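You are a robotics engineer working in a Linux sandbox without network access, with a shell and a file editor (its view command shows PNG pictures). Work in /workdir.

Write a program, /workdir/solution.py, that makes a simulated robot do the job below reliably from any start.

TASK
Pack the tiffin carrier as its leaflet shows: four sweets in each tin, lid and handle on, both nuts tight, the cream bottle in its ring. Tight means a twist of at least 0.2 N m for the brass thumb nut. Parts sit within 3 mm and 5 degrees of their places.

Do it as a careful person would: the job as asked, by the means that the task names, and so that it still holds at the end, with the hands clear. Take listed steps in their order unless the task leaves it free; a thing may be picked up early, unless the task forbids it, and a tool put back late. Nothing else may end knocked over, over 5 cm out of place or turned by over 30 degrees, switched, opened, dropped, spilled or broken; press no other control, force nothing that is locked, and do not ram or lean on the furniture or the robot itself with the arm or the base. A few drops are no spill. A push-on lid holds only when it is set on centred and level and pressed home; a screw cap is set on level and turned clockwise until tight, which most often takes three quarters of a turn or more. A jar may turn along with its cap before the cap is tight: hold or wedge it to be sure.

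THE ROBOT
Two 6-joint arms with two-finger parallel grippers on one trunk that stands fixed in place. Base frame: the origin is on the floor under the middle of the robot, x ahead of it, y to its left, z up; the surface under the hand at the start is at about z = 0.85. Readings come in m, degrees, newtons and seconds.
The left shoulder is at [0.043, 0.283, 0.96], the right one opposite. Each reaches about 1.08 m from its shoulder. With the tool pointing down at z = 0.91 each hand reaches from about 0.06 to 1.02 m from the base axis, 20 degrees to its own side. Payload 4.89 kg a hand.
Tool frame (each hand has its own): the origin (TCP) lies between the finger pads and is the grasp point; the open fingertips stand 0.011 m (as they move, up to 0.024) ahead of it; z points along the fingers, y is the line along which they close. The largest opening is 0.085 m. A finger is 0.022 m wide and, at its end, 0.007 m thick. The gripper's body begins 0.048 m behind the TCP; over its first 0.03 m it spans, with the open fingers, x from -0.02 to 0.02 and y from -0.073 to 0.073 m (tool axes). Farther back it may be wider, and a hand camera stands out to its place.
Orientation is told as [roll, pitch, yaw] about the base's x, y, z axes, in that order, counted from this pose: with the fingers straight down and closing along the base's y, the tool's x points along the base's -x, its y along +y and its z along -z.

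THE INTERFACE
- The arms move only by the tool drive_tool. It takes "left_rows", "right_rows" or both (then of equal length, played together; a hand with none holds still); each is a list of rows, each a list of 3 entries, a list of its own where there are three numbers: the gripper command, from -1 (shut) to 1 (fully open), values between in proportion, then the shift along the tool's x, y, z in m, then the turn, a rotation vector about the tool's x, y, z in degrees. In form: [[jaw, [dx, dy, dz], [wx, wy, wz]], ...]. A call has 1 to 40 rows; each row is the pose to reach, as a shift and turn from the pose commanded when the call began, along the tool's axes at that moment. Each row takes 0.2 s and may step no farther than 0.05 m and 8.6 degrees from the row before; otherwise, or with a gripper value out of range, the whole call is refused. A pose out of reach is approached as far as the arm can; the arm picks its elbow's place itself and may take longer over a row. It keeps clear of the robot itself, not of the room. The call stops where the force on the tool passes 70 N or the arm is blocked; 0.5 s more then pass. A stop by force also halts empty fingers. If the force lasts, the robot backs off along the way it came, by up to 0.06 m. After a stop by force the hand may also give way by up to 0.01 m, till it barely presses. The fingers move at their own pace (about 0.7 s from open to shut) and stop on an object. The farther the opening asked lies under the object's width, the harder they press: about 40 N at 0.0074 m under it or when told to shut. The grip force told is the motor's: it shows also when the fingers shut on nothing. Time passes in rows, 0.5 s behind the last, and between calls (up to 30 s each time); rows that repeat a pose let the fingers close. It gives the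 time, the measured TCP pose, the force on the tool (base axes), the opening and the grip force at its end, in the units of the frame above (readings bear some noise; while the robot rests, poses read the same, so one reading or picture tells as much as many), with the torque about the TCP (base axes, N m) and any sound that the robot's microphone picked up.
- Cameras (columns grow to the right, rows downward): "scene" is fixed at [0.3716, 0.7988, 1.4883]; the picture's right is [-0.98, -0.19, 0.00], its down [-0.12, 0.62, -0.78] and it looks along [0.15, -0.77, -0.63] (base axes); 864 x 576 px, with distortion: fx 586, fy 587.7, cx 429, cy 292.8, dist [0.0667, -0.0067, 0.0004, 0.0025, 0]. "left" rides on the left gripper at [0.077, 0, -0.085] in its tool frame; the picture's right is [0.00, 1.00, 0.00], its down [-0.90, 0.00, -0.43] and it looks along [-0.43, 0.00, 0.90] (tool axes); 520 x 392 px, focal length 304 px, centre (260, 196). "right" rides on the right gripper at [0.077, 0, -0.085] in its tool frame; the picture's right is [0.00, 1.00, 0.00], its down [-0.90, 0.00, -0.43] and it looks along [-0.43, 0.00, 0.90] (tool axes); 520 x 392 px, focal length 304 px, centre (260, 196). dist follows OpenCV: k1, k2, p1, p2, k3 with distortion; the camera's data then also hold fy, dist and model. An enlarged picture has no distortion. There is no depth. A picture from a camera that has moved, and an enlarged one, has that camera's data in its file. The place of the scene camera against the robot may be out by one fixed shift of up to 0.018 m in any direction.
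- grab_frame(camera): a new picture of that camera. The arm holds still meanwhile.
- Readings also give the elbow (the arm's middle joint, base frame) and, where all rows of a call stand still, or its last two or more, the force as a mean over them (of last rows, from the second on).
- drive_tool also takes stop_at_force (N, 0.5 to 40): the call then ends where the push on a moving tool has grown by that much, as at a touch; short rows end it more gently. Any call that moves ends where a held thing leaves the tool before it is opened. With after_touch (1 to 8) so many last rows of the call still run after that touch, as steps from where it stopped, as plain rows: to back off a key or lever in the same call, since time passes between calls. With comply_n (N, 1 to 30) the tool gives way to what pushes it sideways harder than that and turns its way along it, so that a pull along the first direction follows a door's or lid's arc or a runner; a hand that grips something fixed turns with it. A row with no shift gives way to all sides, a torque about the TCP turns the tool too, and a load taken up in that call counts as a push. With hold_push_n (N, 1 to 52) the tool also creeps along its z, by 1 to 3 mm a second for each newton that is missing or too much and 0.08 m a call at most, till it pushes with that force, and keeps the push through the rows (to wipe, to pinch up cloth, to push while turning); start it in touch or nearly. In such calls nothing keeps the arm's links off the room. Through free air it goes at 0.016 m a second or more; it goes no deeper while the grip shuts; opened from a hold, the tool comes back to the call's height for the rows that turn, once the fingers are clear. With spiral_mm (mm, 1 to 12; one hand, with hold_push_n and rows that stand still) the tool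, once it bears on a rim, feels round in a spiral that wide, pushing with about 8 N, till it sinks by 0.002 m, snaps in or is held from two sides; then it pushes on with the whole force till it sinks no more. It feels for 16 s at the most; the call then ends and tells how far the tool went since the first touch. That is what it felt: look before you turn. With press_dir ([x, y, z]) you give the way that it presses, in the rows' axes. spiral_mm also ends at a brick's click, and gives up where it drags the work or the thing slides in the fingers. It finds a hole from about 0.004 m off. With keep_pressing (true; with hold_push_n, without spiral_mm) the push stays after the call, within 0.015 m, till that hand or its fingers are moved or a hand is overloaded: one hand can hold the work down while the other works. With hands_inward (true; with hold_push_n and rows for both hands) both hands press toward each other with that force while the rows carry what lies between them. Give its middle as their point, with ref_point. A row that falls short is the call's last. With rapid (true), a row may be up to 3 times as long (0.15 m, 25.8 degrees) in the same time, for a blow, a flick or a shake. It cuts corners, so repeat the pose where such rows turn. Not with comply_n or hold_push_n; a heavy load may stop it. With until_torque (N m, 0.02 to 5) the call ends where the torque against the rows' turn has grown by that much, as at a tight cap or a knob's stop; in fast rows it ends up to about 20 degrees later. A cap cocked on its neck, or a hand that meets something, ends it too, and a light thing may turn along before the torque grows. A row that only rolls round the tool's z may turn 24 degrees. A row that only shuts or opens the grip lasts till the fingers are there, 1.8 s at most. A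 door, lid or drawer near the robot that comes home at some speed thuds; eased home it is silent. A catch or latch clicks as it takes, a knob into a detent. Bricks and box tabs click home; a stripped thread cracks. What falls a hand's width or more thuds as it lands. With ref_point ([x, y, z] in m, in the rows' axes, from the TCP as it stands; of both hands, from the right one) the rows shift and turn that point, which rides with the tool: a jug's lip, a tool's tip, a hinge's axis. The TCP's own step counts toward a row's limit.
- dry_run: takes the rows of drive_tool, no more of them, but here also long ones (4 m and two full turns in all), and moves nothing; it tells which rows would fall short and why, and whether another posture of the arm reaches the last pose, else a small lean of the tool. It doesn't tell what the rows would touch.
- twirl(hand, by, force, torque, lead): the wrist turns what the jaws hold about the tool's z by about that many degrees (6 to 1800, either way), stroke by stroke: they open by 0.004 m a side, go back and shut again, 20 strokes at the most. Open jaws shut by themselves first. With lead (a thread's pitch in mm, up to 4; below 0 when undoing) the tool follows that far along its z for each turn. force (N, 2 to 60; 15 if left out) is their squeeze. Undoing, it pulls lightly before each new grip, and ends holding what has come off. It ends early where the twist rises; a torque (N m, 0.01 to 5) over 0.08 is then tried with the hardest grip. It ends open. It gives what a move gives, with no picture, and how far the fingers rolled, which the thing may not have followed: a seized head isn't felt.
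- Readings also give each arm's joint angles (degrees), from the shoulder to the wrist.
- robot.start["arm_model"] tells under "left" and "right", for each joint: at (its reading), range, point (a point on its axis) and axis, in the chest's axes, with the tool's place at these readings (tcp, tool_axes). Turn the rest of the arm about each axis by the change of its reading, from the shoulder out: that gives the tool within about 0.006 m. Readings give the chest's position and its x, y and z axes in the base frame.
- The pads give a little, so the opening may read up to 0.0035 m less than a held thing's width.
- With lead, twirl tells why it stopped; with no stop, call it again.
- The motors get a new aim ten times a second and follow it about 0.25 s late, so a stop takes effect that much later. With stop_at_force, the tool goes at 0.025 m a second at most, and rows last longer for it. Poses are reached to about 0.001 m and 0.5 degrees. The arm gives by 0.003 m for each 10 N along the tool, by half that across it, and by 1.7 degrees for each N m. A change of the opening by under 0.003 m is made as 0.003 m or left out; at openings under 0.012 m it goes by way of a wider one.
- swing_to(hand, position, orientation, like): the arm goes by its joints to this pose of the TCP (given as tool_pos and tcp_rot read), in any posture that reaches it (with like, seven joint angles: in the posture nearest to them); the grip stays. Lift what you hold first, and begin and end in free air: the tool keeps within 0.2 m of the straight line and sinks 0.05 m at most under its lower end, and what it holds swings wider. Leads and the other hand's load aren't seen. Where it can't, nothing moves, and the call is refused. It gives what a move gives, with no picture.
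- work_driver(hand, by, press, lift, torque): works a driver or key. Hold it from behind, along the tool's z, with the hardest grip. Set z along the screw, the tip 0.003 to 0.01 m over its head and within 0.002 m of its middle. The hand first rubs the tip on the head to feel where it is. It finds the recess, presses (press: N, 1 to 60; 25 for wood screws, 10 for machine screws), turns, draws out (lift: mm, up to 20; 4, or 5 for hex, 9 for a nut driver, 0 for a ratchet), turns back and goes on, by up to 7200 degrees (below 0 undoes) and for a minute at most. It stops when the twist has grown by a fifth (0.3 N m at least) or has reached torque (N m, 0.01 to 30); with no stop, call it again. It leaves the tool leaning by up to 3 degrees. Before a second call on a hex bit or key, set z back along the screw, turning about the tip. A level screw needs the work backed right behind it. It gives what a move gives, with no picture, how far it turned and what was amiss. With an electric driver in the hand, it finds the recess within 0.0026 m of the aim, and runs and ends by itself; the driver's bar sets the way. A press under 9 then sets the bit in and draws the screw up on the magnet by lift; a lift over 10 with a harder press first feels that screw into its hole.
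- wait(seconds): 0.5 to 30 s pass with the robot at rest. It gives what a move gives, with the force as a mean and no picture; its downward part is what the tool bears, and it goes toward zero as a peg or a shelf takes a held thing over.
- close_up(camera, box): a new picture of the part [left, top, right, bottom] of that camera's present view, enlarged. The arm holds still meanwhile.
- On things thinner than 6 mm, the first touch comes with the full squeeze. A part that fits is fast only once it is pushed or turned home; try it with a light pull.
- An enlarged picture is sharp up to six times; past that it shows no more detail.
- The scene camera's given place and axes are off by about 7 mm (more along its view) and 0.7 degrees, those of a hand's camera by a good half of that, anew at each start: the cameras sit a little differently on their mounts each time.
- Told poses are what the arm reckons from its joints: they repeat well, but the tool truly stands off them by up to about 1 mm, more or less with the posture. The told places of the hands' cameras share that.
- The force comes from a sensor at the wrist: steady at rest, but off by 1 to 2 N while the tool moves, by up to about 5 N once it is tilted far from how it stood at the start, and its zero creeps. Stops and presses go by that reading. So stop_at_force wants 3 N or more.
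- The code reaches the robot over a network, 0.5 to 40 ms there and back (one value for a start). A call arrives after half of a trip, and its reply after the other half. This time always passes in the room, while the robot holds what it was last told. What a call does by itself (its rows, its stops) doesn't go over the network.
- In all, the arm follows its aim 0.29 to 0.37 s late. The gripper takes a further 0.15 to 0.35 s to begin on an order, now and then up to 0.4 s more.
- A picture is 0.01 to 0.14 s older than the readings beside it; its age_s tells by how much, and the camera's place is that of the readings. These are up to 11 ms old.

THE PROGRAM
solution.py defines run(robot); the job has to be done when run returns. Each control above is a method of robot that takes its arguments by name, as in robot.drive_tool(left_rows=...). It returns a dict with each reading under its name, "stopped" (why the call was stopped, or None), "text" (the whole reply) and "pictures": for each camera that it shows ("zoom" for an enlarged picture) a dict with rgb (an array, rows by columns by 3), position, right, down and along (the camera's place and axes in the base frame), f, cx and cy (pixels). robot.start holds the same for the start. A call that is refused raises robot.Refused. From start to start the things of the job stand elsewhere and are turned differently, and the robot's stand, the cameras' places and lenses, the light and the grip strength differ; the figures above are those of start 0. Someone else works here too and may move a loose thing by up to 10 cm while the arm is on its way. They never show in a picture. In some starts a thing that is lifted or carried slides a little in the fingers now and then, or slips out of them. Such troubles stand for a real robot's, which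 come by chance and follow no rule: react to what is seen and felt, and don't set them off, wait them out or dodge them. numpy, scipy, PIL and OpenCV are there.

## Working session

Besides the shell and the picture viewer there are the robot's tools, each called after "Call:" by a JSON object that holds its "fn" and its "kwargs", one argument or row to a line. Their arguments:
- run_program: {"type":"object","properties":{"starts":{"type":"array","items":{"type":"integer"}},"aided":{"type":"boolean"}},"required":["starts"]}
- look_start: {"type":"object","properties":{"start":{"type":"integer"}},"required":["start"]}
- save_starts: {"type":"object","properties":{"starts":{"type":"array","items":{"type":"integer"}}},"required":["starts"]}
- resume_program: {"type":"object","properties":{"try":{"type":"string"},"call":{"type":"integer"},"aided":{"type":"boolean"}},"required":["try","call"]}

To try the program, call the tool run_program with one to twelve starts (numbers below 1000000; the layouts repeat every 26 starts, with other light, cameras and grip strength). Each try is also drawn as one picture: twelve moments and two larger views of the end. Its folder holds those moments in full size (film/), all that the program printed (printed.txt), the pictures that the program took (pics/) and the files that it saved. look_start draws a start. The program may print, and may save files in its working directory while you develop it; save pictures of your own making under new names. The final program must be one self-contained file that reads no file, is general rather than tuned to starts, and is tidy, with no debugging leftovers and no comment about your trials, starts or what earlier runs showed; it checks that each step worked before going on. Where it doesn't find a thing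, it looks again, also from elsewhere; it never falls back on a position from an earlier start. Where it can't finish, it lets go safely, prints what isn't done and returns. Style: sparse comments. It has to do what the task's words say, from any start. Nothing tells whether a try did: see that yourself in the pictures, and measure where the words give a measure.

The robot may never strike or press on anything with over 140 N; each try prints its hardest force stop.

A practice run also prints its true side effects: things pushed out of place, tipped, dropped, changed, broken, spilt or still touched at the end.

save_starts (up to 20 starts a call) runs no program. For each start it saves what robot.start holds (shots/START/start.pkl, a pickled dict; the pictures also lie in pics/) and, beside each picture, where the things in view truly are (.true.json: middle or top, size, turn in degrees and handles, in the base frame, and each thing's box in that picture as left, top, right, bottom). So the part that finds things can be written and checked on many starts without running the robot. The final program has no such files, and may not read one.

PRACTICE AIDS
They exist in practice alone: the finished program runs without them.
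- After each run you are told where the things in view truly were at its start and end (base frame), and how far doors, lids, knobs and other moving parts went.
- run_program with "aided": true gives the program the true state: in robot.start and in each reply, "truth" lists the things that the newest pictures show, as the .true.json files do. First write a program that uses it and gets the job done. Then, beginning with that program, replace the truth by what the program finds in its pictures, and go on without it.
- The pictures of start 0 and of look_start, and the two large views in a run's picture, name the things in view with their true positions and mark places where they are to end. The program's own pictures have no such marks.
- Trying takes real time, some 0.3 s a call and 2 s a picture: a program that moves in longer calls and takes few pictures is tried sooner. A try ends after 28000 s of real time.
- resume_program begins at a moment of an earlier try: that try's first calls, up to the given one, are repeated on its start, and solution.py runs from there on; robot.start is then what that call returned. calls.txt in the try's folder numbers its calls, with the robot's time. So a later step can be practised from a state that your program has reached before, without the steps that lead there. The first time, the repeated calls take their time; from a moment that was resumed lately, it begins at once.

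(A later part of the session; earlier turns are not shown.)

```bash
cd /workdir; cat src/20_vision.py src/25_parts.py
```

```text
# ---------------------------------------------------------------- pictures

def fingertip(opening):
    return np.interp(opening / MM, [5, 20, 36, 45, 60, 85], [24, 23.8, 22.7, 21.5, 18.9, 10.6]) * MM


def gripper_boxes(opening):
    """The hand as boxes (x0, x1, y0, y1, z0, z1) in the tool frame: first the fingers, then the rest."""
    h, tip = opening / MM / 2, fingertip(opening) / MM
    finger = [(-11, 11, h, h + 7, tip - 38, tip), (-8, 8, h, h + 14, tip - 45, tip - 8),
              (-19.5, 19.5, h + 3, h + 21, tip - 62, tip - 37), (-14, 14, h + 3, h + 36, tip - 62, tip - 41),
              (-14, 14, h + 3, min(60 + h / 3, 74), -90, tip - 60)]
    mirrored = [(a, b, -d, -c, e, f) for a, b, c, d, e, f in finger]
    body = [(-20, 20, -42, 42, -110, -48), (-38, 38, -38, 38, -200, -98), (-55, -29, -17, 17, -118, -82),
            (38, 96, -14, 14, -125, -82)]
    return np.array(finger + mirrored + body) * MM


def corners(boxes):
    return np.array([corner for box in boxes.reshape(-1, 3, 2) for corner in itertools.product(*box)])


class View:
    """A picture from a hand camera, with the camera's mounting error corrected."""

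    def __init__(self, picture, fix, opening):
        u, _, vt = np.linalg.svd(np.column_stack([picture['right'], picture['down'], picture['along']]))
        self.told = Pose(picture['position'], u @ vt)
        self.rgb, self.focal = np.ascontiguousarray(picture['rgb']), picture['f']
        self.centre = vec(picture['cx'], picture['cy']) - 0.5
        self.correct(fix)
        self.cache = {}
        self.clear = np.zeros(self.rgb.shape[:2], np.uint8)
        self.clear[3:-3, 3:-3] = 1
        tool = self.told @ MOUNT.inverse()
        for box in gripper_boxes(opening)[:10]:
            self.hide(tool(corners(box)))

    def hide(self, points):
        outline = cv2.convexHull(np.clip(self.project(points), -9000, 9000).astype(np.int32))
        cv2.fillConvexPoly(self.clear, outline, 0)
        cv2.polylines(self.clear, [outline], True, 0, max(int(2 * MM * self.scale(points.mean(0))), 1))

    def correct(self, fix):
        self.camera = self.told @ correction(fix)

    def project(self, points):
        d = self.camera.local(points)
        return self.centre + self.focal * d[..., :2] / np.maximum(d[..., 2:], 0.01)

    def scale(self, point):
        """Pixels to the metre at this point."""
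        return self.focal / max(self.camera.local(point)[2], 0.01)

    def sample(self, image, pixels, border=cv2.BORDER_CONSTANT):
        flat = pixels.reshape(-1, 2).astype(np.float32)
        padded = np.zeros((-(-len(flat) // 1024) * 1024 or 1024, 2), np.float32)
        padded[:len(flat)] = flat
        values = cv2.remap(image, padded.reshape(-1, 1024, 2), None, cv2.INTER_LINEAR, borderMode=border)
        return values.reshape(len(padded), -1)[:len(flat)].reshape(pixels.shape[:-1] + image.shape[2:])

    def sees(self, points):
        return self.sample(self.clear, self.project(points)) > 0

    def patch(self, point, radius):
        """The part of the picture around a point, at two pixels to the millimetre."""
        zoom, size = 2 / MM / self.scale(point), int(4 * radius / MM)
        shift = size / 2 - zoom * self.project(point)
        warp = np.c_[zoom * np.eye(2), shift]
        part = copy.copy(self)
        smooth = cv2.GaussianBlur(self.rgb, (0, 0), 0.4 / zoom) if zoom < 0.8 else self.rgb
        part.rgb = cv2.warpAffine(smooth, warp, (size, size), flags=cv2.INTER_CUBIC, borderMode=cv2.BORDER_REPLICATE)
        part.clear = cv2.warpAffine(self.clear, warp, (size, size), flags=cv2.INTER_NEAREST)
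        part.focal, part.centre, part.cache = self.focal * zoom, self.centre * zoom + shift, {}
        return part

    def cue(self, name):
        if name not in self.cache:
            rgb = self.rgb.astype(np.float32)
            r, g, b = np.moveaxis(rgb, 2, 0)
            level = rgb.mean(2) + 20
            if name == 'any':
                image = np.dstack([0.7 * np.log(level), (r - g) / level, ((r + g) / 2 - b) / level])
            else:
                image = {'blue': (b - r) / level - 0.5 * np.log(level), 'gold': ((r + g) / 2 - b) / level,
                         'steel': (b - r) / level, 'dark': -np.log(level)}[name][..., None]
            self.cache[name] = image
        return self.cache[name]

    def colours(self):
        """Hue (degrees), saturation and brightness."""
        if 'hsv' not in self.cache:
            self.cache['hsv'] = cv2.cvtColor(cv2.GaussianBlur(self.rgb, (0, 0), 1).astype(np.float32) / 255, cv2.COLOR_RGB2HSV)
        return self.cache['hsv']


def edge_field(image, blur, faint):
    """Edge directions as doubled-angle vectors: of length near one on a crisp edge, zero on plain ground and soft shadows."""
    def gradient(sigma):
        smooth = cv2.GaussianBlur(image, (0, 0), sigma)
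        return np.array([cv2.Sobel(smooth, cv2.CV_32F, *order, scale=blur / 8) for order in ((1, 0), (0, 1))])

    fine, broad = gradient(blur), gradient(4 * blur)
    crisp = np.clip(1.3 - 1.3 * (fine * broad).sum((0, 3)) / ((fine * fine).sum((0, 3)) + 1e-9), 0, 1)
    gx, gy = fine * crisp[..., None]
    xx, yy, xy = (gx * gx).sum(2), (gy * gy).sum(2), (gx * gy).sum(2)
    return np.dstack([yy - xx, -2 * xy]) / (xx + yy + faint ** 2)[..., None]


def doubled(direction):
    x, y = np.moveaxis(unit(direction), -1, 0)
    return np.stack([x * x - y * y, 2 * x * y], -1)


def find_edges(view, pixels, normal, cue, reach):
    """The offset along the normal to the best edge near each pixel, and how strong that edge is."""
    blur = max(1.0, reach / 8)
    margin = int(2 * blur) + 1
    steps = np.arange(-int(reach) - margin, int(reach) + margin + 1)
    sideways = normal[:, ::-1] * [1, -1] * 1.5 * blur
    grid = (pixels[:, None, None] + steps[:, None, None] * normal[:, None, None]
            + vec(-1, 0, 1)[:, None] * sideways[:, None, None])
    slope = np.zeros(grid.shape[:2])
    for k in np.unique(cue):
        profile = view.sample(view.cue(EDGE_CUES[k]), grid[cue == k], cv2.BORDER_REPLICATE).mean(2)
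        fall = -blur * gaussian_filter1d(profile, blur, axis=1, order=1, mode='nearest')
        slope[cue == k] = fall[..., 0] if k else norm(fall)
    peak = (slope >= np.roll(slope, 1, 1)) & (slope >= np.roll(slope, -1, 1)) & (abs(steps) <= reach)
    merit = np.sqrt(np.maximum(slope, 0)) * np.exp(-0.5 * (steps / reach) ** 2) * peak
    best = np.clip(merit.argmax(1), 1, len(steps) - 2)
    before, at, after = (slope[np.arange(len(best)), best + d] for d in (-1, 0, 1))
    offset = steps[best] + np.clip(0.5 * (before - after) / np.minimum(before - 2 * at + after, -1e-9), -1, 1)
    return offset, at * (merit.max(1) > 0)


def observe(shape, pose, view, reach):
    """Pairs the shape's visible edge points with edges of the picture."""
    points, tangent, normal, cue, shown = shape.edges(pose.local(view.camera.p))
    shown = shown & view.sees(pose(points))
    points, tangent, normal, cue = (a[shown] for a in (points, tangent, normal, cue))
    pixels = view.project(pose(points))
    across = unit(view.project(pose(points + 1e-4 * tangent)) - pixels)[:, ::-1] * [1, -1]
    across *= np.where((across * (view.project(pose(points + 1e-4 * normal)) - pixels)).sum(1) < 0, -1, 1)[:, None]
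    offset, strength = find_edges(view, pixels, across, cue, max(reach * view.scale(pose.p), 2.0))
    return points, pixels + offset[:, None] * across, across, strength > 0.012


def misfit(pose, view, points, found, across):
    """Edge errors in metres, and how they change with the pose and with the camera's mounting."""
    world = pose(points)
    d = view.camera.local(world)
    error = ((view.project(world) - found) * across).sum(1) * d[:, 2] / view.focal
    pull = np.column_stack([across, -(across * d[:, :2]).sum(1) / d[:, 2]])
    push = pull @ view.camera.R.T
    return error, np.hstack([push, np.cross(world - pose.p, push), -pull, -np.cross(d, pull)])


def fit(shape, start, views, slack, reaches=(4, 2, 1), axes=np.eye(3), fix=None):
    """Fits a shape to edges in several views. slack: the doubt about start (mm and degrees, in these axes).

    Returns the pose and the share of its edges that were met. A camera correction, if given, is refined in place."""
    size = 6 if fix is None else 12
    doubt = block_diag(axes * slack[:3] * MM, axes * np.radians(slack[3:]), np.eye(3) * 5 * MM, np.eye(3) * 0.012)[:size, :size]
    x = np.zeros(6) if fix is None else np.r_[np.zeros(6), fix]
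    pose, share = start, 0.0
    for reach in np.array(reaches) * MM:
        seen = [observe(shape, pose, view, reach) for view in views]
        good = np.concatenate([s[3] for s in seen])
        if good.sum() < 8:
            return pose, 0.0
        grain = np.concatenate([np.full(len(s[0]), 1 / view.scale(pose.p)) for s, view in zip(seen, views)])
        for _ in range(4):
            error, slope = map(np.concatenate, zip(*(misfit(pose, view, *s[:3]) for s, view in zip(seen, views))))
            width = np.maximum(reach / 4, 0.6 * grain)
            weight = good / (width ** 2 + error ** 2) / 6
            J = slope[:, :size] @ doubt
            x -= doubt @ np.linalg.solve(J.T @ (J * weight[:, None]) + np.eye(size),
                                         J.T @ (weight * error) + np.linalg.solve(doubt, x))
            pose = Pose(start.p + x[:3], Rotation.from_rotvec(x[3:6]).as_matrix() @ start.R)
            if fix is not None:
                fix[:] = x[6:]
                for view in views:
                    view.correct(fix)
        share = np.mean(good & (abs(error) < np.maximum(reach / 2, grain)))
    return pose, share


# ---------------------------------------------------------------- the table from above

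CELL = 2 * MM
GRID = np.stack(np.meshgrid(np.arange(0.16, 1.0, CELL), np.arange(-0.7, 0.7, CELL), [0.0]), -1)[:, :, 0]


def from_above(view, image, z):
    pixels = view.project(GRID + z * UP)
    return view.sample(image, pixels, cv2.BORDER_REPLICATE), view.sample(view.clear, pixels)


def mean_map(maps):
    total = sum(image * clear[..., None] for image, clear in maps)
    return (total / np.maximum(sum(clear for _, clear in maps), 1)[..., None]).astype(np.float32)


class Map:
    """Several views laid over each other at a chosen height."""

    def __init__(self, views):
        self.views, self.levels = views, {}

    def edges(self, z):
        if z not in self.levels:
            maps = [from_above(view, view.cue('any'), z) for view in self.views]
            fields = [(edge_field(image, 0.7, 0.03), cv2.erode(clear, np.ones((5, 5)))) for image, clear in maps]
            self.levels[z] = cv2.GaussianBlur(mean_map(fields), (0, 0), 0.8)
        return self.levels[z]

    def colour(self, test, z):
        maps = [from_above(view, test(view.colours()).astype(np.float32), z) for view in self.views]
        return mean_map([(image[..., None], clear) for image, clear in maps])[..., 0]

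    def match(self, shape, yaws, base=BOARD):
        """For every cell, how well the shape fits there at its best yaw, and that yaw."""
        points, tangent = shape.edges(10 * UP)[:2]
        levels = np.round(points[:, 2] / (8 * MM))
        half = int(norm(points[:, :2]).max() / CELL) + 2
        scores = np.zeros((len(yaws),) + GRID.shape[:2], np.float32)
        for score, yaw in zip(scores, yaws):
            cells = np.round(points @ spin(yaw).T / CELL).astype(int) + half
            for level in np.unique(levels):
                at = levels == level
                field = self.edges(round(base + points[at, 2].mean(), 3))
                kernel = np.zeros((2 * half + 1, 2 * half + 1, 2), np.float32)
                np.add.at(kernel, (cells[at, 1], cells[at, 0]), doubled((tangent[at] @ spin(yaw).T)[:, :2]) / len(points))
                score += sum(cv2.filter2D(field[..., c], -1, kernel[..., c]) for c in (0, 1))
        return scores.max(0), np.array(yaws)[scores.argmax(0)]


def tint(low, high, pale, strong=1.01, dark=0.08):
    """A test for pixels whose hue lies from low to high and whose saturation lies from pale to strong."""
    return lambda hsv: (((hsv[..., 0] - low) % 360 <= high - low) & (hsv[..., 1] >= pale) & (hsv[..., 1] < strong)
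                        & (hsv[..., 2] > dark))


WOOD = tint(20, 48, 0.27, dark=0.2)
BLUE = tint(180, 250, 0.15)
PURPLE = tint(250, 320, 0.25)
GREEN = tint(62, 150, 0.35)
RED = tint(-20, 12, 0.45)
AMBER = tint(22, 56, 0.42)
BRASS = tint(32, 70, 0.72, dark=0.02)
WHITE = tint(0, 360, 0, 0.33, 0.33)
GREY = tint(0, 360, 0, 0.4, 0)


def peaks(score, spacing, least):
    """Cells of local best scores, the best first."""
    rows, columns = np.nonzero((score == maximum_filter(score, int(spacing / CELL))) & (score > least))
    return sorted(zip(rows, columns), key=lambda cell: -score[cell])


STANCES = [(turn(heading(yaw) * tilt) @ UP, odds)
           for tilt, step, odds in ((0, 360, 1), (24, 30, 0.65), (48, 30, 0.65), (86, 15, 0.9), (180, 360, 0.6))
           for yaw in range(0, 360, step)]


class Board:
    """The wooden board; its middle and axes are those of pose."""

    def __init__(self, scene):
        wood = (scene.colour(WOOD, BOARD) > 0.4).astype(np.float32)
        size = np.round(2 * BOARD_HALF / CELL).astype(int)
        cover = cv2.boxFilter(wood, -1, (size[0], size[1]), borderType=cv2.BORDER_CONSTANT)
        if cover.max() < 0.35:
            raise Trouble('the board was not seen')
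        start = Pose(GRID[np.unravel_index(cover.argmax(), cover.shape)] + BOARD * UP)
        self.pose, _ = fit(BOARD_EDGE, start, scene.views, (15, 15, 0.01, 0.01, 0.01, 3), (25, 12, 5))

    def inset(self, points):
        """How far inside the board's edge the points lie."""
        return (BOARD_HALF - abs(self.pose.local(points)[..., :2])).min(-1)

    def outward(self, point):
        """The way out over the nearest edge."""
        local = self.pose.local(point)[:2]
        k = np.argmin(BOARD_HALF - abs(local))
        return self.pose.R[:, k] * np.sign(local[k])

    def stances(self, spot):
        """Ways in which a small part may rest near this spot: its axis, the ground's height and how likely that is."""
        inset, out = self.inset(spot), self.outward(spot)
        for ground, possible in ((BOARD, inset > -15 * MM), (TABLE, inset < 15 * MM)):
            for axis, odds in STANCES if possible else ():
                leans_on_edge = ground == TABLE and inset > -32 * MM and unit(axis * LEVEL) @ out > 0.8
                yield axis, ground, max(odds, 0.95 * leans_on_edge)


# ---------------------------------------------------------------- parts

def pinch(point, closing, approach, bite, width):
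    """The tool pose whose fingertips pass this point by bite when they hold something this wide."""
    return Pose(point + approach * (bite - fingertip(width)), np.column_stack([np.cross(closing, approach), closing, approach]))


class Hold:
    """A way to hold a thing: the tool's pose, the thing's width there and the openings to come in and to grip with."""

    def __init__(self, pose, width, gap, pinched, cost):
        self.pose, self.width, self.cost = pose, width * MM, cost
        self.open, self.shut = (width + gap) * MM, max(width - pinched, 0) * MM


class Kind:
    small = soft = False

    def __init__(self, name, shape, solids):
        self.name, self.shape, self.solids = name, shape, solids
        self.body = np.vstack(solids)
        self.boxes = np.array([np.column_stack([solid.min(0), solid.max(0)]).ravel() for solid in solids])
        self.middle = (self.body.min(0) + self.body.max(0)) / 2
        self.radius = norm(self.body - self.middle).max()


class Layer(Kind):
    """A part that slides down the rods. It comes to rest with its base at seat; its holes begin at eyelet."""

    def __init__(self, name, shape, solids, seat, eyelet, grips, hue=None):
        super().__init__(name, shape, solids)
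        self.seat, self.eyelet, self.grips, self.hue = seat * MM, eyelet * MM, grips, hue

    def holds(self, pose):
        for point, across, bite, width, gap, cost in self.grips:
            for closing in (heading(across), -heading(across)):
                yield Hold(pose @ pinch(vec(*point) * MM, closing, -UP, bite * MM, width * MM), width, gap, 10, cost)


class Small(Kind):
    """A round part with a colour test for each face. Its grips (height, width, bite) are for standing and for lying."""
    small = True

    def __init__(self, name, shape, paints, grips, pinched, steady):
        super().__init__(name, shape, [turned(shape.profile / MM)])
        self.paints, self.grips, self.pinched, self.steady = paints, grips, pinched, steady
        self.soft = shape in (SWEET, PUDDING)

    def squashed(self, direction, width):
        """This kind as it looks between fingers that are this far apart."""
        kind = copy.copy(self)
        if self.soft:
            kind.shape = copy.copy(self.shape)
            kind.shape.strain = np.eye(3) - np.outer(direction, direction) * np.interp(width / MM, [20, 30.5, 32], [0.42, 0.095, 0])
        return kind

    def holds(self, pose):
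        upright, level = pose.tilt < 9, not 9 <= pose.tilt <= 165
        height, width, bite = self.grips[0 if upright else -1]
        point = pose.p + pose.axis * (height * MM - self.shape.height / 2)
        for yaw in range(0, 360, 10) if level else bearing(pose.axis) + vec(90, -90, 75, -75, 105, -105):
            closing = unit(heading(yaw) - (not level) * pose.axis * (pose.axis @ heading(yaw)))
            down = unit(closing * closing[2] - UP)
            for pitch, shallow, gap in itertools.product([0] if upright else range(-45, 46, 5), [0] if upright else [0, 3], (11, 7)):
                approach = turn(closing * pitch) @ down
                askew = np.degrees(np.arccos(np.clip(-approach @ pose.axis, -1, 1)))
                cost = askew / 3 + 60 * abs(closing[2]) + shallow + (11 - gap)
                yield Hold(pinch(point, closing, approach, (bite - shallow) * MM, width * MM), width, gap, self.pinched, cost)


def metal(hsv):
    return GREY(hsv) | WOOD(hsv)


WALL_GRIPS = [(61 * heading(side * (90 + off)) + 48 * UP, side * (90 + off), 21, 3, 22, abs(off) / 3)
              for side in (1, -1) for off in range(-40, 41, 10)]
TINS = [Layer(f'{colour} tin', TIN, TIN_SOLIDS, 6 + 44 * k, 35, WALL_GRIPS, hue)
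        for k, (colour, hue) in enumerate((('green', 88), ('yellow', 44), ('pink', 10)))]
COVER = Layer('lid', LID, LID_SOLIDS, 138, 6, [((0, 0, 19.8), off, 8.3, 50, 14, abs(off) / 5) for off in range(-90, 90, 15)])
YOKE = Layer('handle', HANDLE, HANDLE_SOLIDS, 147.5, 0, [((0, 0, 51), 90, 12, 16, 18, 0)])
BASE = Kind('frame', FRAME, FRAME_SOLIDS)
SWEETS = [Small('coconut pudding', PUDDING, [GREEN, GREEN, GREEN, WHITE], [(18, 33, 9)], 5.5, 20),
          Small('golden yolk sweet', SWEET, [WHITE, WHITE, AMBER, AMBER], [(18, 33, 9)], 3.2, 20),
          Small('flower dumpling', SWEET, [GREY, metal, PURPLE, PURPLE], [(18, 33, 9)], 3.2, 20)]
THUMB_NUT = Small('thumb nut', NUT, [BRASS] * 5, [(10, 26.5, 3), (10, 26.5, 7)], 7, 10)
CREAM = Small('cream bottle', BOTTLE, [WHITE, WHITE, WHITE, RED, RED], [(66, 20.5, 5), (40, 30, 9)], 4, 0)
SMALL = SWEETS + [THUMB_NUT, CREAM]


class Thing:
    def __init__(self, kind, pose, score=1.0):
        self.kind, self.pose, self.score = kind, pose, score
        self.inspected = False

    @property
    def middle(self):
        return self.pose(self.kind.middle)

    @property
    def body(self):
        return self.pose(self.kind.body)


def tin_kind(pose, views):
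    """Tells the tins apart by the hue of their outer wall."""
    wall, hues = turned([(59, 20), (59, 32)]), [45.0]
    for view in views:
        facing = (unit(pose.local(view.camera.p) - wall) * unit(wall * LEVEL)).sum(1) > 0.35
        hues.extend(view.sample(view.colours(), view.project(pose(wall[facing & view.sees(pose(wall))])))[:, 0])
    return min(TINS, key=lambda kind: abs(np.median(wrap(np.array(hues) - 60)) + 60 - kind.hue))


def likeness(kind, pose, patches, shifts, blur):
    """How much the pictures look like this small part, by edges and colours, for each shift of its pose."""
    edges, faces = np.zeros((2, len(shifts))), np.zeros((len(kind.paints), 2, len(shifts)))
    for view in patches:
        eye = pose.local(view.camera.p)
        offsets = (view.project(pose.p + shifts) - view.project(pose.p))[:, None]
        points, tangent, _, _, shown = kind.shape.edges(eye)
        pixels = view.project(pose(points[shown]))
        along = doubled(view.project(pose(points[shown] + 1e-4 * tangent[shown])) - pixels)
        if blur not in view.cache:
            field = cv2.GaussianBlur(edge_field(view.cue('any'), 1.0, 0.02), (0, 0), 2 * blur)
            view.cache[blur] = np.dstack([field * view.clear[..., None], view.clear.astype(np.float32)])
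        found = view.sample(view.cache[blur], pixels + offsets)
        edges += (found[..., :2] * along).sum((1, 2)), found[..., 2].sum(1) * 0.7 + 15
        for total, test, points, area in zip(faces, kind.paints, *kind.shape.skin(eye)):
            if test not in view.cache:
                view.cache[test] = np.dstack([test(view.colours()) * view.clear, view.clear]).astype(np.float32)
            if area.any():
                pixels = view.project(pose(points[area > 0]))
                total += (area[area > 0] @ view.sample(view.cache[test], pixels + offsets)).T
    weight = np.sqrt(faces[:, 1]) + 1e-9
    return edges[0] / edges[1] * (faces[:, 0] / weight).sum(0) / weight.sum(0)


def lattice(reach, first=vec(1, 0, 0), second=vec(0, 1, 0)):
    steps = np.arange(-reach, reach + 1e-6, 2 * MM)
    return np.array([a * first + b * second for a in steps for b in steps])


def best_guess(kind, guesses, views, shifts, axes=np.eye(3)):
    """Of the guesses (pose, odds, slack) at a small part, each tried at all shifts, the one that fits the views best."""
    middle = guesses[0][0].p
    patches = [view.patch(middle, kind.radius + abs(shifts).max() + 14 * MM) for view in views]
    if not any((kind.paints[-2](view.colours()) * view.clear).sum() > 20 for view in patches):
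        return Thing(kind, guesses[0][0], 0)
    ranked, found = [], []
    for pose, odds, slack in guesses:
        score = likeness(kind, pose, patches, shifts, 1.0)
        ranked.append((odds * score.max(), pose.shifted(shifts[score.argmax()]), odds, slack))
    for _, guess, odds, slack in sorted(ranked, key=lambda entry: -entry[0])[:4]:
        pose, _ = fit(kind.shape, guess, patches, slack, (2.5, 1.5), axes)
        found.append(Thing(kind, pose, odds * likeness(kind, pose, patches, np.zeros((1, 3)), 0.5)[0]))
    return max(found, key=lambda thing: thing.score)


def identify(spot, views, stances, kinds=SMALL, reach=10 * MM):
    """The small part, and its pose, that best explains what the views show near a spot."""
    found, stances = [], list(stances)
    for kind in kinds:
        guesses = [(Pose([*spot[:2], ground + kind.shape.depth(axis)], turn(lean_of(axis))), odds,
                    (2, 2, 0.7, 0.5, 0.5, 0.5) if odds == 1 else (2, 2, 1.5, 8, 8, 8)) for axis, ground, odds in stances]
        found.append(best_guess(kind, guesses, views, lattice(reach)))
    return max(found, key=lambda thing: thing.score)
```

```bash
cd /workdir; cat src/30_arm.py src/40_cell.py
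```

```text
# ---------------------------------------------------------------- arms

ROOMY = 15 * MM


def room(boxes, pose, points):
    """The least distance, up to ROOMY, from the points to boxes that ride with pose."""
    local = pose.local(points)
    low, high = boxes[:, ::2], boxes[:, 1::2]
    local = local[((local > low.min(0) - ROOMY) & (local < high.max(0) + ROOMY)).all(1), None]
    return norm(np.maximum(np.maximum(low - local, local - high), 0)).min(initial=ROOMY)


class Arm:
    """One arm with its gripper and camera. load is the thing it holds, posed in the tool frame."""

    def __init__(self, robot, side):
        self.robot, self.side = robot, side
        self.sign = 1 if side == 'left' else -1
        self.base = vec(*robot.start['chest position']) + robot.start['arm_model'][side]['point'][0]
        self.focal = robot.start['pictures'][side]['f']
        self.home = Pose([0.4, 0.47 * self.sign, 1.15], DOWN)
        self.fix = np.zeros(6)
        self.read(robot.start)
        self.aim = self.pose
        self.opening = 85 * MM
        self.load = self.hold = None

    def read(self, reply):
        def get(name):
            return np.array(reply[f'{self.side}_{name}'], float)
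        if f'{self.side}_tool_pos' in reply:
            self.pose = Pose(get('tool_pos'), Rotation.from_euler('xyz', get('tcp_rot'), degrees=True).as_matrix() @ DOWN)
            self.force, self.torque = get('force'), get('ft_torque')
            self.width, self.squeeze = float(get('grip_width')), float(get('finger_force'))
        return reply

    def azimuth(self, pose):
        reach = (pose.backed(0.242).p - self.base)[:2]
        return bearing(reach) - np.degrees(np.arcsin(min(0.133 / norm(reach), 1)))

    def wrist(self, pose):
        """The middles of the two wrist joints and of the forearm's end."""
        across = heading(self.azimuth(pose) + 90)
        outer = pose.backed(0.242).p
        inner = outer - 0.1 * unit(np.cross(pose.axis, across))
        return np.array([outer, inner, inner - 0.133 * across])

    def wrist_turn(self, pose):
        return wrap(yaw_and_lean(pose.R)[0] - self.azimuth(pose))

    def stretch(self, pose):
        """The share of the arm's length that this pose needs."""
        return norm(self.wrist(pose)[2] - self.base) / 0.817

    def reaches(self, pose):
        return (0.3 < self.stretch(pose) < 0.985 and abs(self.wrist_turn(pose)) < 165 and pose.p[0] > 0.27
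                and pose.axis @ heading(self.azimuth(pose)) > -0.39 and tilt_of(-pose.axis) < 49)

    def effort(self, pose):
        """How awkward a pose is for this arm."""
        if not self.reaches(pose):
            return np.inf
        return abs(self.wrist_turn(pose)) / 25 + 200 * max(self.stretch(pose) - 0.88, 0) + 60 * max(-self.sign * pose.p[1], 0)

    def lowered_to_reach(self, pose, lowest):
        while self.stretch(pose) > 0.98 and pose.p[2] > lowest:
            pose = pose.at_height(max(pose.p[2] - 3 * MM, lowest))
        return pose

    def clearance(self, pose, opening, obstacles, load=None):
        wrist = min(norm(obstacles - joint).min() for joint in self.wrist(pose)) - 0.065
        return min(wrist, room(gripper_boxes(opening), pose, obstacles),
                   room(load.kind.boxes, pose @ load.pose, obstacles) if load else ROOMY)

    def droop(self, pose):
        """How far the hand and its load hang below the TCP."""
        points = np.vstack([corners(gripper_boxes(0))] + ([self.load.body] if self.load else []))
        return pose.p[2] - pose(points)[:, 2].min()

    def vantage(self, target, eye, lowest, yaw=0, aside=(0, 0)):
        """A tool pose whose camera looks at the target from eye, or from as near to it as the arm reaches."""
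        sight = unit(tool_axes(yaw) @ CAMERA_AXES @ vec(*aside, 1))
        for back in np.arange(0, 0.5, 0.01):
            point = eye + back * unit((vec(0.4, self.base[1], 0) - eye) * LEVEL)
            point[2] = max(eye[2] - back, min(eye[2], lowest + 0.09))
            R = turn_onto(sight, unit(target - point)) @ tool_axes(yaw)
            pose = Pose(point - R @ CAMERA_AT, R)
            pose = pose.at_height(max(pose.p[2], lowest))
            if self.reaches(pose):
                return pose
        return None

    def path(self, goals, step, start=None):
        """Poses through the goals; the tool turns the way round that the wrist allows."""
        poses, a = [], start or self.aim
        for b in goals:
            ends = [np.r_[q.p, self.azimuth(q) + self.wrist_turn(q), yaw_and_lean(q.R)[1]] for q in (a, b)]
            way = ends[1] - ends[0]
            count = int(max(norm(way[:3]) / step, np.hypot(way[3], norm(way[4:])) / 7.5)) + 1
            for s in ends[0] + np.arange(1, count + 1)[:, None] / count * way:
                poses.append(Pose(s[:3], tool_axes(s[3], s[4:])))
            a = b
        return poses

    def track(self, goal, share):
        """Rows count from the commanded pose, which is not told: follow it, and let the readings pull on it."""
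        distance, angle = goal.gap(self.pose)
        share = 1 if distance > 8 * MM or angle > 3 else share
        self.aim = Pose(goal.p + share * (self.pose.p - goal.p),
                        goal.R @ turn(share * turn_vector(goal.R.T @ self.pose.R)))

    def play(self, poses, free=True, **options):
        """Drives through the poses. Returns why the motion was stopped, or None."""
        jaw = float(np.clip(self.opening / 0.0425 - 1, -1, 1))
        while poses:
            batch = list(itertools.takewhile(lambda q: self.aim.gap(q)[1] < 170, poses[:40]))
            rows = [[jaw, self.aim.local(q.p).tolist(), turn_vector(self.aim.R.T @ q.R).tolist()] for q in batch]
            reply = self.read(self.robot.drive_tool(**{self.side + '_rows': rows}, **options))
            if reply['stopped']:
                self.aim = self.pose
                return reply['stopped']
            self.track(batch[-1], 0.3 * free)
            poses = poses[len(batch):]
            if poses and batch[-1].gap(self.aim)[0] > 8 * MM:
                return 'out of reach'
        return None

    def move(self, *goals, step=0.045):
        stopped = self.play(self.path(goals + goals[-1:], step))
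        distance, angle = goals[-1].gap(self.pose)
        if stopped or distance > 6 * MM or angle > 3:
            raise Trouble(f'the {self.side} arm did not arrive ({stopped or "out of reach"})')

    def touch(self, goal, force=3, step=4 * MM):
        """Moves gently towards the goal. Returns whether something was met on the way."""
        return bool(self.play(self.path([goal], step), stop_at_force=force))

    def grip(self, opening):
        self.opening = opening
        for _ in range(3):
            if not self.play([self.aim] * 3, free=False):
                break

    def rest(self, seconds=0.5):
        self.read(self.robot.wait(seconds=seconds))

    def holds(self):
        return self.squeeze > 0.8 and self.width > self.opening + (0.4 if self.load.kind.soft else 1.2) * MM

    def look(self, box=None):
        if box is None:
            picture = self.robot.grab_frame(camera=self.side)['pictures'][self.side]
        else:
            picture = self.robot.close_up(camera=self.side, box=[int(round(v)) for v in box])['pictures']['zoom']
        return View(picture, self.fix, self.width)

    def look_at(self, point, radius, past_load=True):
        """An enlarged picture of what lies within radius of the point."""
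        d = (self.pose @ MOUNT @ correction(self.fix)).local(point)
        half = PICTURE / 2 * np.clip(radius / max(d[2], 0.01) * self.focal / (PICTURE[1] / 2), 1 / 6, 1)
        middle = np.clip(PICTURE / 2 + self.focal * d[:2] / max(d[2], 0.01), half, PICTURE - half)
        view = self.look(np.r_[middle - half, middle + half])
        for solid in self.load.kind.solids if self.load and past_load else ():
            view.hide((self.pose @ self.load.pose)(solid))
        return view

    def regard_load(self):
        """Measures how the load sits in the fingers."""
        if not self.holds():
            raise Trouble(f'the {self.load.kind.name} slipped out')
        kind, pose, tool = self.load.kind, self.pose @ self.load.pose, self.pose.R
        view = self.look_at(pose(kind.middle), kind.radius + 10 * MM, past_load=False)
        if kind.small:
            guesses = [(pose, 1, (1, 0.5, 1, 1, 2, 1))]
            guesses += [(Pose(pose.p, turn(tool[:, 1] * pitch) @ pose.R), 0.8, (1.5, 0.5, 1.5, 1, 8, 1)) for pitch in range(-45, 46, 15)]
            slides = np.outer(np.arange(-4, 11, 2) * MM, tool[:, 2])
            found = best_guess(kind.squashed(tool[:, 1] @ pose.R, self.width), guesses, [view], slides, tool)
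            pose, good = found.pose, found.score > 0.15
        else:
            grip = self.pose(UP * 15 * MM)
            starts = [Pose(grip + R @ (pose.p - grip), R @ pose.R) for R in (turn(tool[:, 1] * pitch) for pitch in (0, -6, 6))]
            fits = [fit(kind.shape, start, [view], (3, 2, 3, 3, 3, 3), (6, 3, 1.5, 0.8), tool) for start in starts]
            pose, share = max(fits, key=lambda entry: entry[1])
            good = share > 0.4
        if not good:
            raise Trouble(f'the {kind.name} has shifted in the fingers')
        self.load.pose = self.pose.inverse() @ pose


# ---------------------------------------------------------------- the work place

def surroundings():
    """Keep-out points in the board's frame: its edge, the leaning leaflet and the clutter at both ends."""
    wall = block((0, 0), (-600, 600), (0, 280), step=10)[::1]
    wall[:, 0] = 218 * MM + (wall[:, 2] + 8 * MM) * np.tan(np.radians(30))
    edge = [block((x, x), (-400, 400), (0, 0)) for x in (165, -165)] + [block((-165, 165), (y, y), (0, 0)) for y in (400, -400)]
    ends = [block((0, 250), (515, 515), (0, 130), step=10), block((90, 240), (-530, -422), (18, 18), step=10),
            block((245, 245), (-540, -290), (0, 120), step=10)]
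    return np.unique(np.vstack([wall] + edge + ends), axis=0)


def cheapest(options, penalty):
    """The (cost, option) that is cheapest once its penalty is added."""
    best = np.inf, None
    for cost, option in sorted(options, key=lambda entry: entry[0]):
        if cost >= best[0]:
            break
        best = min(best, (cost + penalty(option), option), key=lambda entry: entry[0])
    return best


class Carrier:
    """The frame with what has been packed so far; those things are posed in the frame's own axes."""

    def __init__(self):
        self.pose = None
        self.layers = [Thing(BASE, Pose([0, 0, 0]))]
        self.sweets, self.nuts, self.bottle = {}, {}, None

    @property
    def top(self):
        return self.layers[-1]

    @property
    def top_pose(self):
        return self.pose @ self.top.pose

    @property
    def height(self):
        return BOARD + max(ROD_TOP, self.top.body[:, 2].max())

    @property
    def free_slots(self):
        return [slot for slot in SLOTS if slot not in self.sweets] if self.top.kind in TINS else []

    @property
    def body(self):
        fitted = [thing.body for thing in self.layers + list(self.nuts.values()) + [self.bottle] if thing]
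        return self.pose(np.vstack(fitted + [self.top.pose(thing.body) for thing in self.sweets.values()]))

    def outline(self):
        return tin_outline(self.free_slots) if self.top.kind in TINS else self.top.kind.shape

    def measure(self, views, slack=(3, 3, 1, 0.3, 0.3, 2), least=0.4):
        """Fits the top layer and then the rods."""
        top, share = fit(self.outline(), self.top_pose, views, slack, (5, 2.5, 1.2))
        if share < least:
            raise Trouble('the carrier is not where it was')
        frame = top @ self.top.pose.inverse()
        frame = Pose([*(top.p - frame.R @ (self.top.pose.p * LEVEL))[:2], BOARD], spin(frame.yaw))
        rods = rods_outline(self.top.body[:, 2].max() / MM + 2 if BASE is not self.top.kind is not YOKE else 166 * (self.top.kind is YOKE))
        self.pose, _ = fit(rods, frame, views, (0.8, 0.8, 0.3, 0.01, 0.01, 0.5), (2.5, 1.2))
        if self.top.kind is not BASE:
            self.top.pose = self.pose.inverse() @ top


class Cell:
    """Knows where things are, and moves the arms among them."""

    def __init__(self, robot):
        self.arms = [Arm(robot, 'left'), Arm(robot, 'right')]
        self.carrier, self.loose, self.board, self.surveys = Carrier(), [], None, 0

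    def obstacles(self, near, radius=0.4, without=None):
        if self.board is None:
            return vec(0, 0, 0)[None]
        groups = [self.board.pose(SURROUNDINGS)] + [thing.body for thing in self.loose if thing is not without]
        points = np.vstack(groups + ([self.carrier.body] if self.carrier.pose else []))
        return points[norm((points - near)[:, :2]) < radius]

    def route(self, arm, goal, pull):
        """Up, across and down, drawn in towards the arm's base by pull; lower where the arm would not reach."""
        ends = arm.aim, goal
        height = self.carrier.height + 14 * MM + max(map(arm.droop, ends))
        inward = [q.shifted(pull * unit((arm.base - q.p) * LEVEL)) for q in ends if pull]
        high = [q.at_height(max(q.p[2], height)) for q in (arm.aim, *inward, goal)]
        return [arm.lowered_to_reach(q, min(q.p[2] for q in ends)) for q in high[:1] + arm.path(high[1:], 0.04, high[0])]

    def go(self, arm, goal, opening=None):
        for other in self.arms:
            if other is not arm and other.aim.gap(other.home)[0] > 0.02:
                self.travel(other, other.home)
        if opening is not None:
            arm.opening = opening
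        self.travel(arm, goal)

    def travel(self, arm, goal):
        obstacles = self.obstacles((arm.aim.p + goal.p) / 2, norm(goal.p - arm.aim.p) / 2 + 0.5)

        def tightness(route):
            least = min(arm.clearance(q, max(arm.width, arm.opening), obstacles, arm.load) for q in route[1:-1] or route)
            return 1 / least - 1 / ROOMY if least > 2.5 * MM else np.inf

        _, route = cheapest([(200 * pull, self.route(arm, goal, pull)) for pull in (0, 0.06, 0.12, 0.2)], tightness)
        if route is None:
            raise Trouble('there is no free way')
        up = route[:1] * 2 if route[0].p[2] > arm.aim.p[2] + MM else []
        over = route[-1:] * 2 if route[-1].p[2] > goal.p[2] + MM else []
        arm.move(*up, *route[1:-1], *over, goal)

    def view_from(self, arm, target, eye, **options):
        """Takes the camera to eye, or as near as it gets. Returns whether it came there."""
        pose = arm.vantage(target, eye, self.carrier.height + 40 * MM, **options)
        if pose is not None:
            self.go(arm, pose, None if arm.load else 85 * MM)
        return pose is not None

    def circle_round(self, arm, target, radius, count=3, without=None):
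        """Enlarged views of the target from several sides where nothing stands in the way."""
        obstacles, views = self.obstacles(target, 0.25, without) - target, []
        height = max(self.carrier.height + 0.12 - target[2], 0.2)
        eyes = [vec(-back, side, height) for back, side in ((0.1, 0.1), (0.03, 0), (0.1, -0.1), (0.02, 0.13), (0.02, -0.13), (0.16, 0))]

        def hidden(eye):
            along = obstacles @ unit(eye)
            return np.sum((along > 20 * MM) & (norm(np.cross(obstacles, unit(eye))) < 15 * MM)) > 40

        chosen = sorted(eyes, key=hidden)[:count]
        for eye in sorted(chosen, key=lambda eye: eye[1] * np.sign(target[1] - arm.aim.p[1])):
            if self.view_from(arm, target, target + eye):
                views.append(arm.look_at(target, radius))
        if not views:
            raise Trouble('a view is out of reach')
        return views

    def prepare(self):
        """Finds the board, and corrects each hand camera's mounting by looking at a tin from all round."""
        views = []
        for arm in self.arms:
            arm.move(arm.vantage(vec(0.54, 0.24 * arm.sign, BOARD), vec(0.42, 0.24 * arm.sign, 1.40), 1.2))
            views.append(arm.look())
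        scene = Map(views)
        self.board = Board(scene)
        score, yaws = scene.match(TIN, range(0, 180, 10))
        cells = peaks(score * (self.board.inset(GRID) > -0.1), 0.1, 0.2)[:3]
        tins = [Pose(GRID[cell] + BOARD * UP, spin(yaws[cell])) for cell in cells]
        for arm in self.arms:
            if not any(self.calibrate(arm, tin) for tin in sorted(tins, key=lambda tin: norm(tin.p - self.board.pose(vec(0, 0.2 * arm.sign, 0))))):
                raise Trouble('no tin was seen')

    def calibrate(self, arm, tin):
        target, views = tin.p + 0.03 * UP, []
        for yaw, back, height, aside in ((0, 0.08, 0.40, (-0.4 * arm.sign, -0.25)), (-75, 0.06, 0.31, (0, 0)),
                                         (-60, 0.13, 0.27, (-0.3, -0.2)), (0, 0.05, 0.28, (0, 0)), (0, 0.24, 0.25, (0, 0)),
                                         (60, 0.13, 0.27, (0.3, -0.2)), (75, 0.06, 0.31, (0, 0))):
            if self.view_from(arm, target, target - back * heading(yaw) + height * UP, yaw=yaw, aside=aside):
                views.append(arm.look_at(target, 0.085))
        arm.fix[:] = 0
        tin, _ = fit(Outline(TIN_RIM), tin, views, (10, 10, 3, 2, 2, 0.01), (12, 6, 3), fix=arm.fix)
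        return fit(TIN, tin, views, (3, 3, 3, 2, 2, 10), (4, 2, 1, 0.6), fix=arm.fix)[1] > 0.7

    def survey(self):
        """Looks over the whole board, each time from somewhere else, and lists what lies about."""
        views, tiles = [], []
        dx, dy = ((0, 0), (-0.03, 0.06), (0.02, -0.05))[self.surveys % 3]
        self.surveys += 1
        for arm in sorted(self.arms, key=lambda arm: -arm.aim.gap(arm.home)[0]):
            for back, ahead, side in ((-0.16, -0.07, 0.08), (0.05, 0.11, 0.08), (0.05, 0.11, 0.36), (-0.16, -0.07, 0.36)):
                y = (side + dy) * arm.sign
                if self.view_from(arm, self.board.pose(vec(ahead, y, 0)), self.board.pose(vec(back + dx, y, 0.38))):
                    views.append(arm.look())
                    tiles += [arm.look((x, y, x + 200, y + 151)) for x in (0, 160, 320) for y in (0, 120, 240)]
        scene = Map(views)
        self.board, self.loose = Board(scene), []
        free = (self.board.inset(GRID) > -0.12) & (abs(self.board.pose.local(GRID)[..., 0]) < 0.235)
        self.find_large(scene, tiles, free)
        self.find_small(scene, tiles, free)

    def find_large(self, scene, tiles, free):
        def find(shape, yaws, area, base=BOARD):
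            score, yaw = scene.match(shape, yaws, base)
            cell = np.unravel_index((score * area).argmax(), area.shape)
            if score[cell] < 0.3:
                return None
            pose = Pose(GRID[cell] + base * UP, spin(yaw[cell]))
            views = [view for view in tiles if view.sees(pose(shape.table[:, :3])).mean() > 0.4]
            pose, share = fit(shape, pose, views or scene.views, (4, 4, 3, 3, 3, 5), (5, 2.5, 1.2))
            return pose if share > 0.35 else None

        def claim(body):
            outline = cv2.convexHull(np.round((body[:, :2] - GRID[0, 0, :2]) / CELL).astype(np.int32))
            free[cv2.dilate(cv2.fillConvexPoly(np.zeros(free.shape, np.uint8), outline, 1), np.ones((5, 5))) > 0] = False

        carrier = self.carrier
        if carrier.top.kind is not BASE:
            top = carrier.top_pose
            top = find(carrier.outline(), top.yaw + np.arange(-30, 31, 5), norm((GRID - top.p) * LEVEL) < 0.13, top.p[2]) or top
            frame = top @ carrier.top.pose.inverse()
            carrier.pose = Pose([*frame.p[:2], BOARD], spin(frame.yaw))
            claim(carrier.layers[0].pose(carrier.pose(FRAME_SOLIDS[0])))
        for kind in (TINS + [COVER, YOKE])[len(carrier.layers) - 1:]:
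            if kind is YOKE and carrier.top.kind is BASE:
                frame = find(FRAME, range(45, 136, 5), free)
                carrier.pose = frame and Pose([*frame.p[:2], BOARD], spin(frame.yaw))
                if not frame:
                    raise Trouble('the frame was not seen')
                claim(frame(FRAME_SOLIDS[0]))
            pose = find(kind.shape, range(0, 180, 4 if kind is YOKE else 10), free)
            if pose:
                self.loose.append(Thing(tin_kind(pose, scene.views) if kind in TINS else kind, pose))
                for solid in kind.solids:
                    claim(pose(solid))
        for solid in FRAME_SOLIDS:
            claim(carrier.pose(solid))

    def find_small(self, scene, tiles, free):
        for cell in peaks(scene.match(ROUND, [0])[0] * free, 0.045, 0.04)[:28]:
            spot = GRID[cell] + (BOARD + 12 * MM) * UP
            views = [view for view in tiles if view.sees(spot + lattice(2 * MM)[::2] * 7).all()]
            views.sort(key=lambda view: norm(view.camera.p - spot))
            thing = identify(spot, views[:6], self.board.stances(spot)) if views else None
            if thing and thing.score > 0.12 and all(norm(thing.middle - other.middle) > 20 * MM for other in self.loose):
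                self.loose.append(thing)


SURROUNDINGS = surroundings()
```

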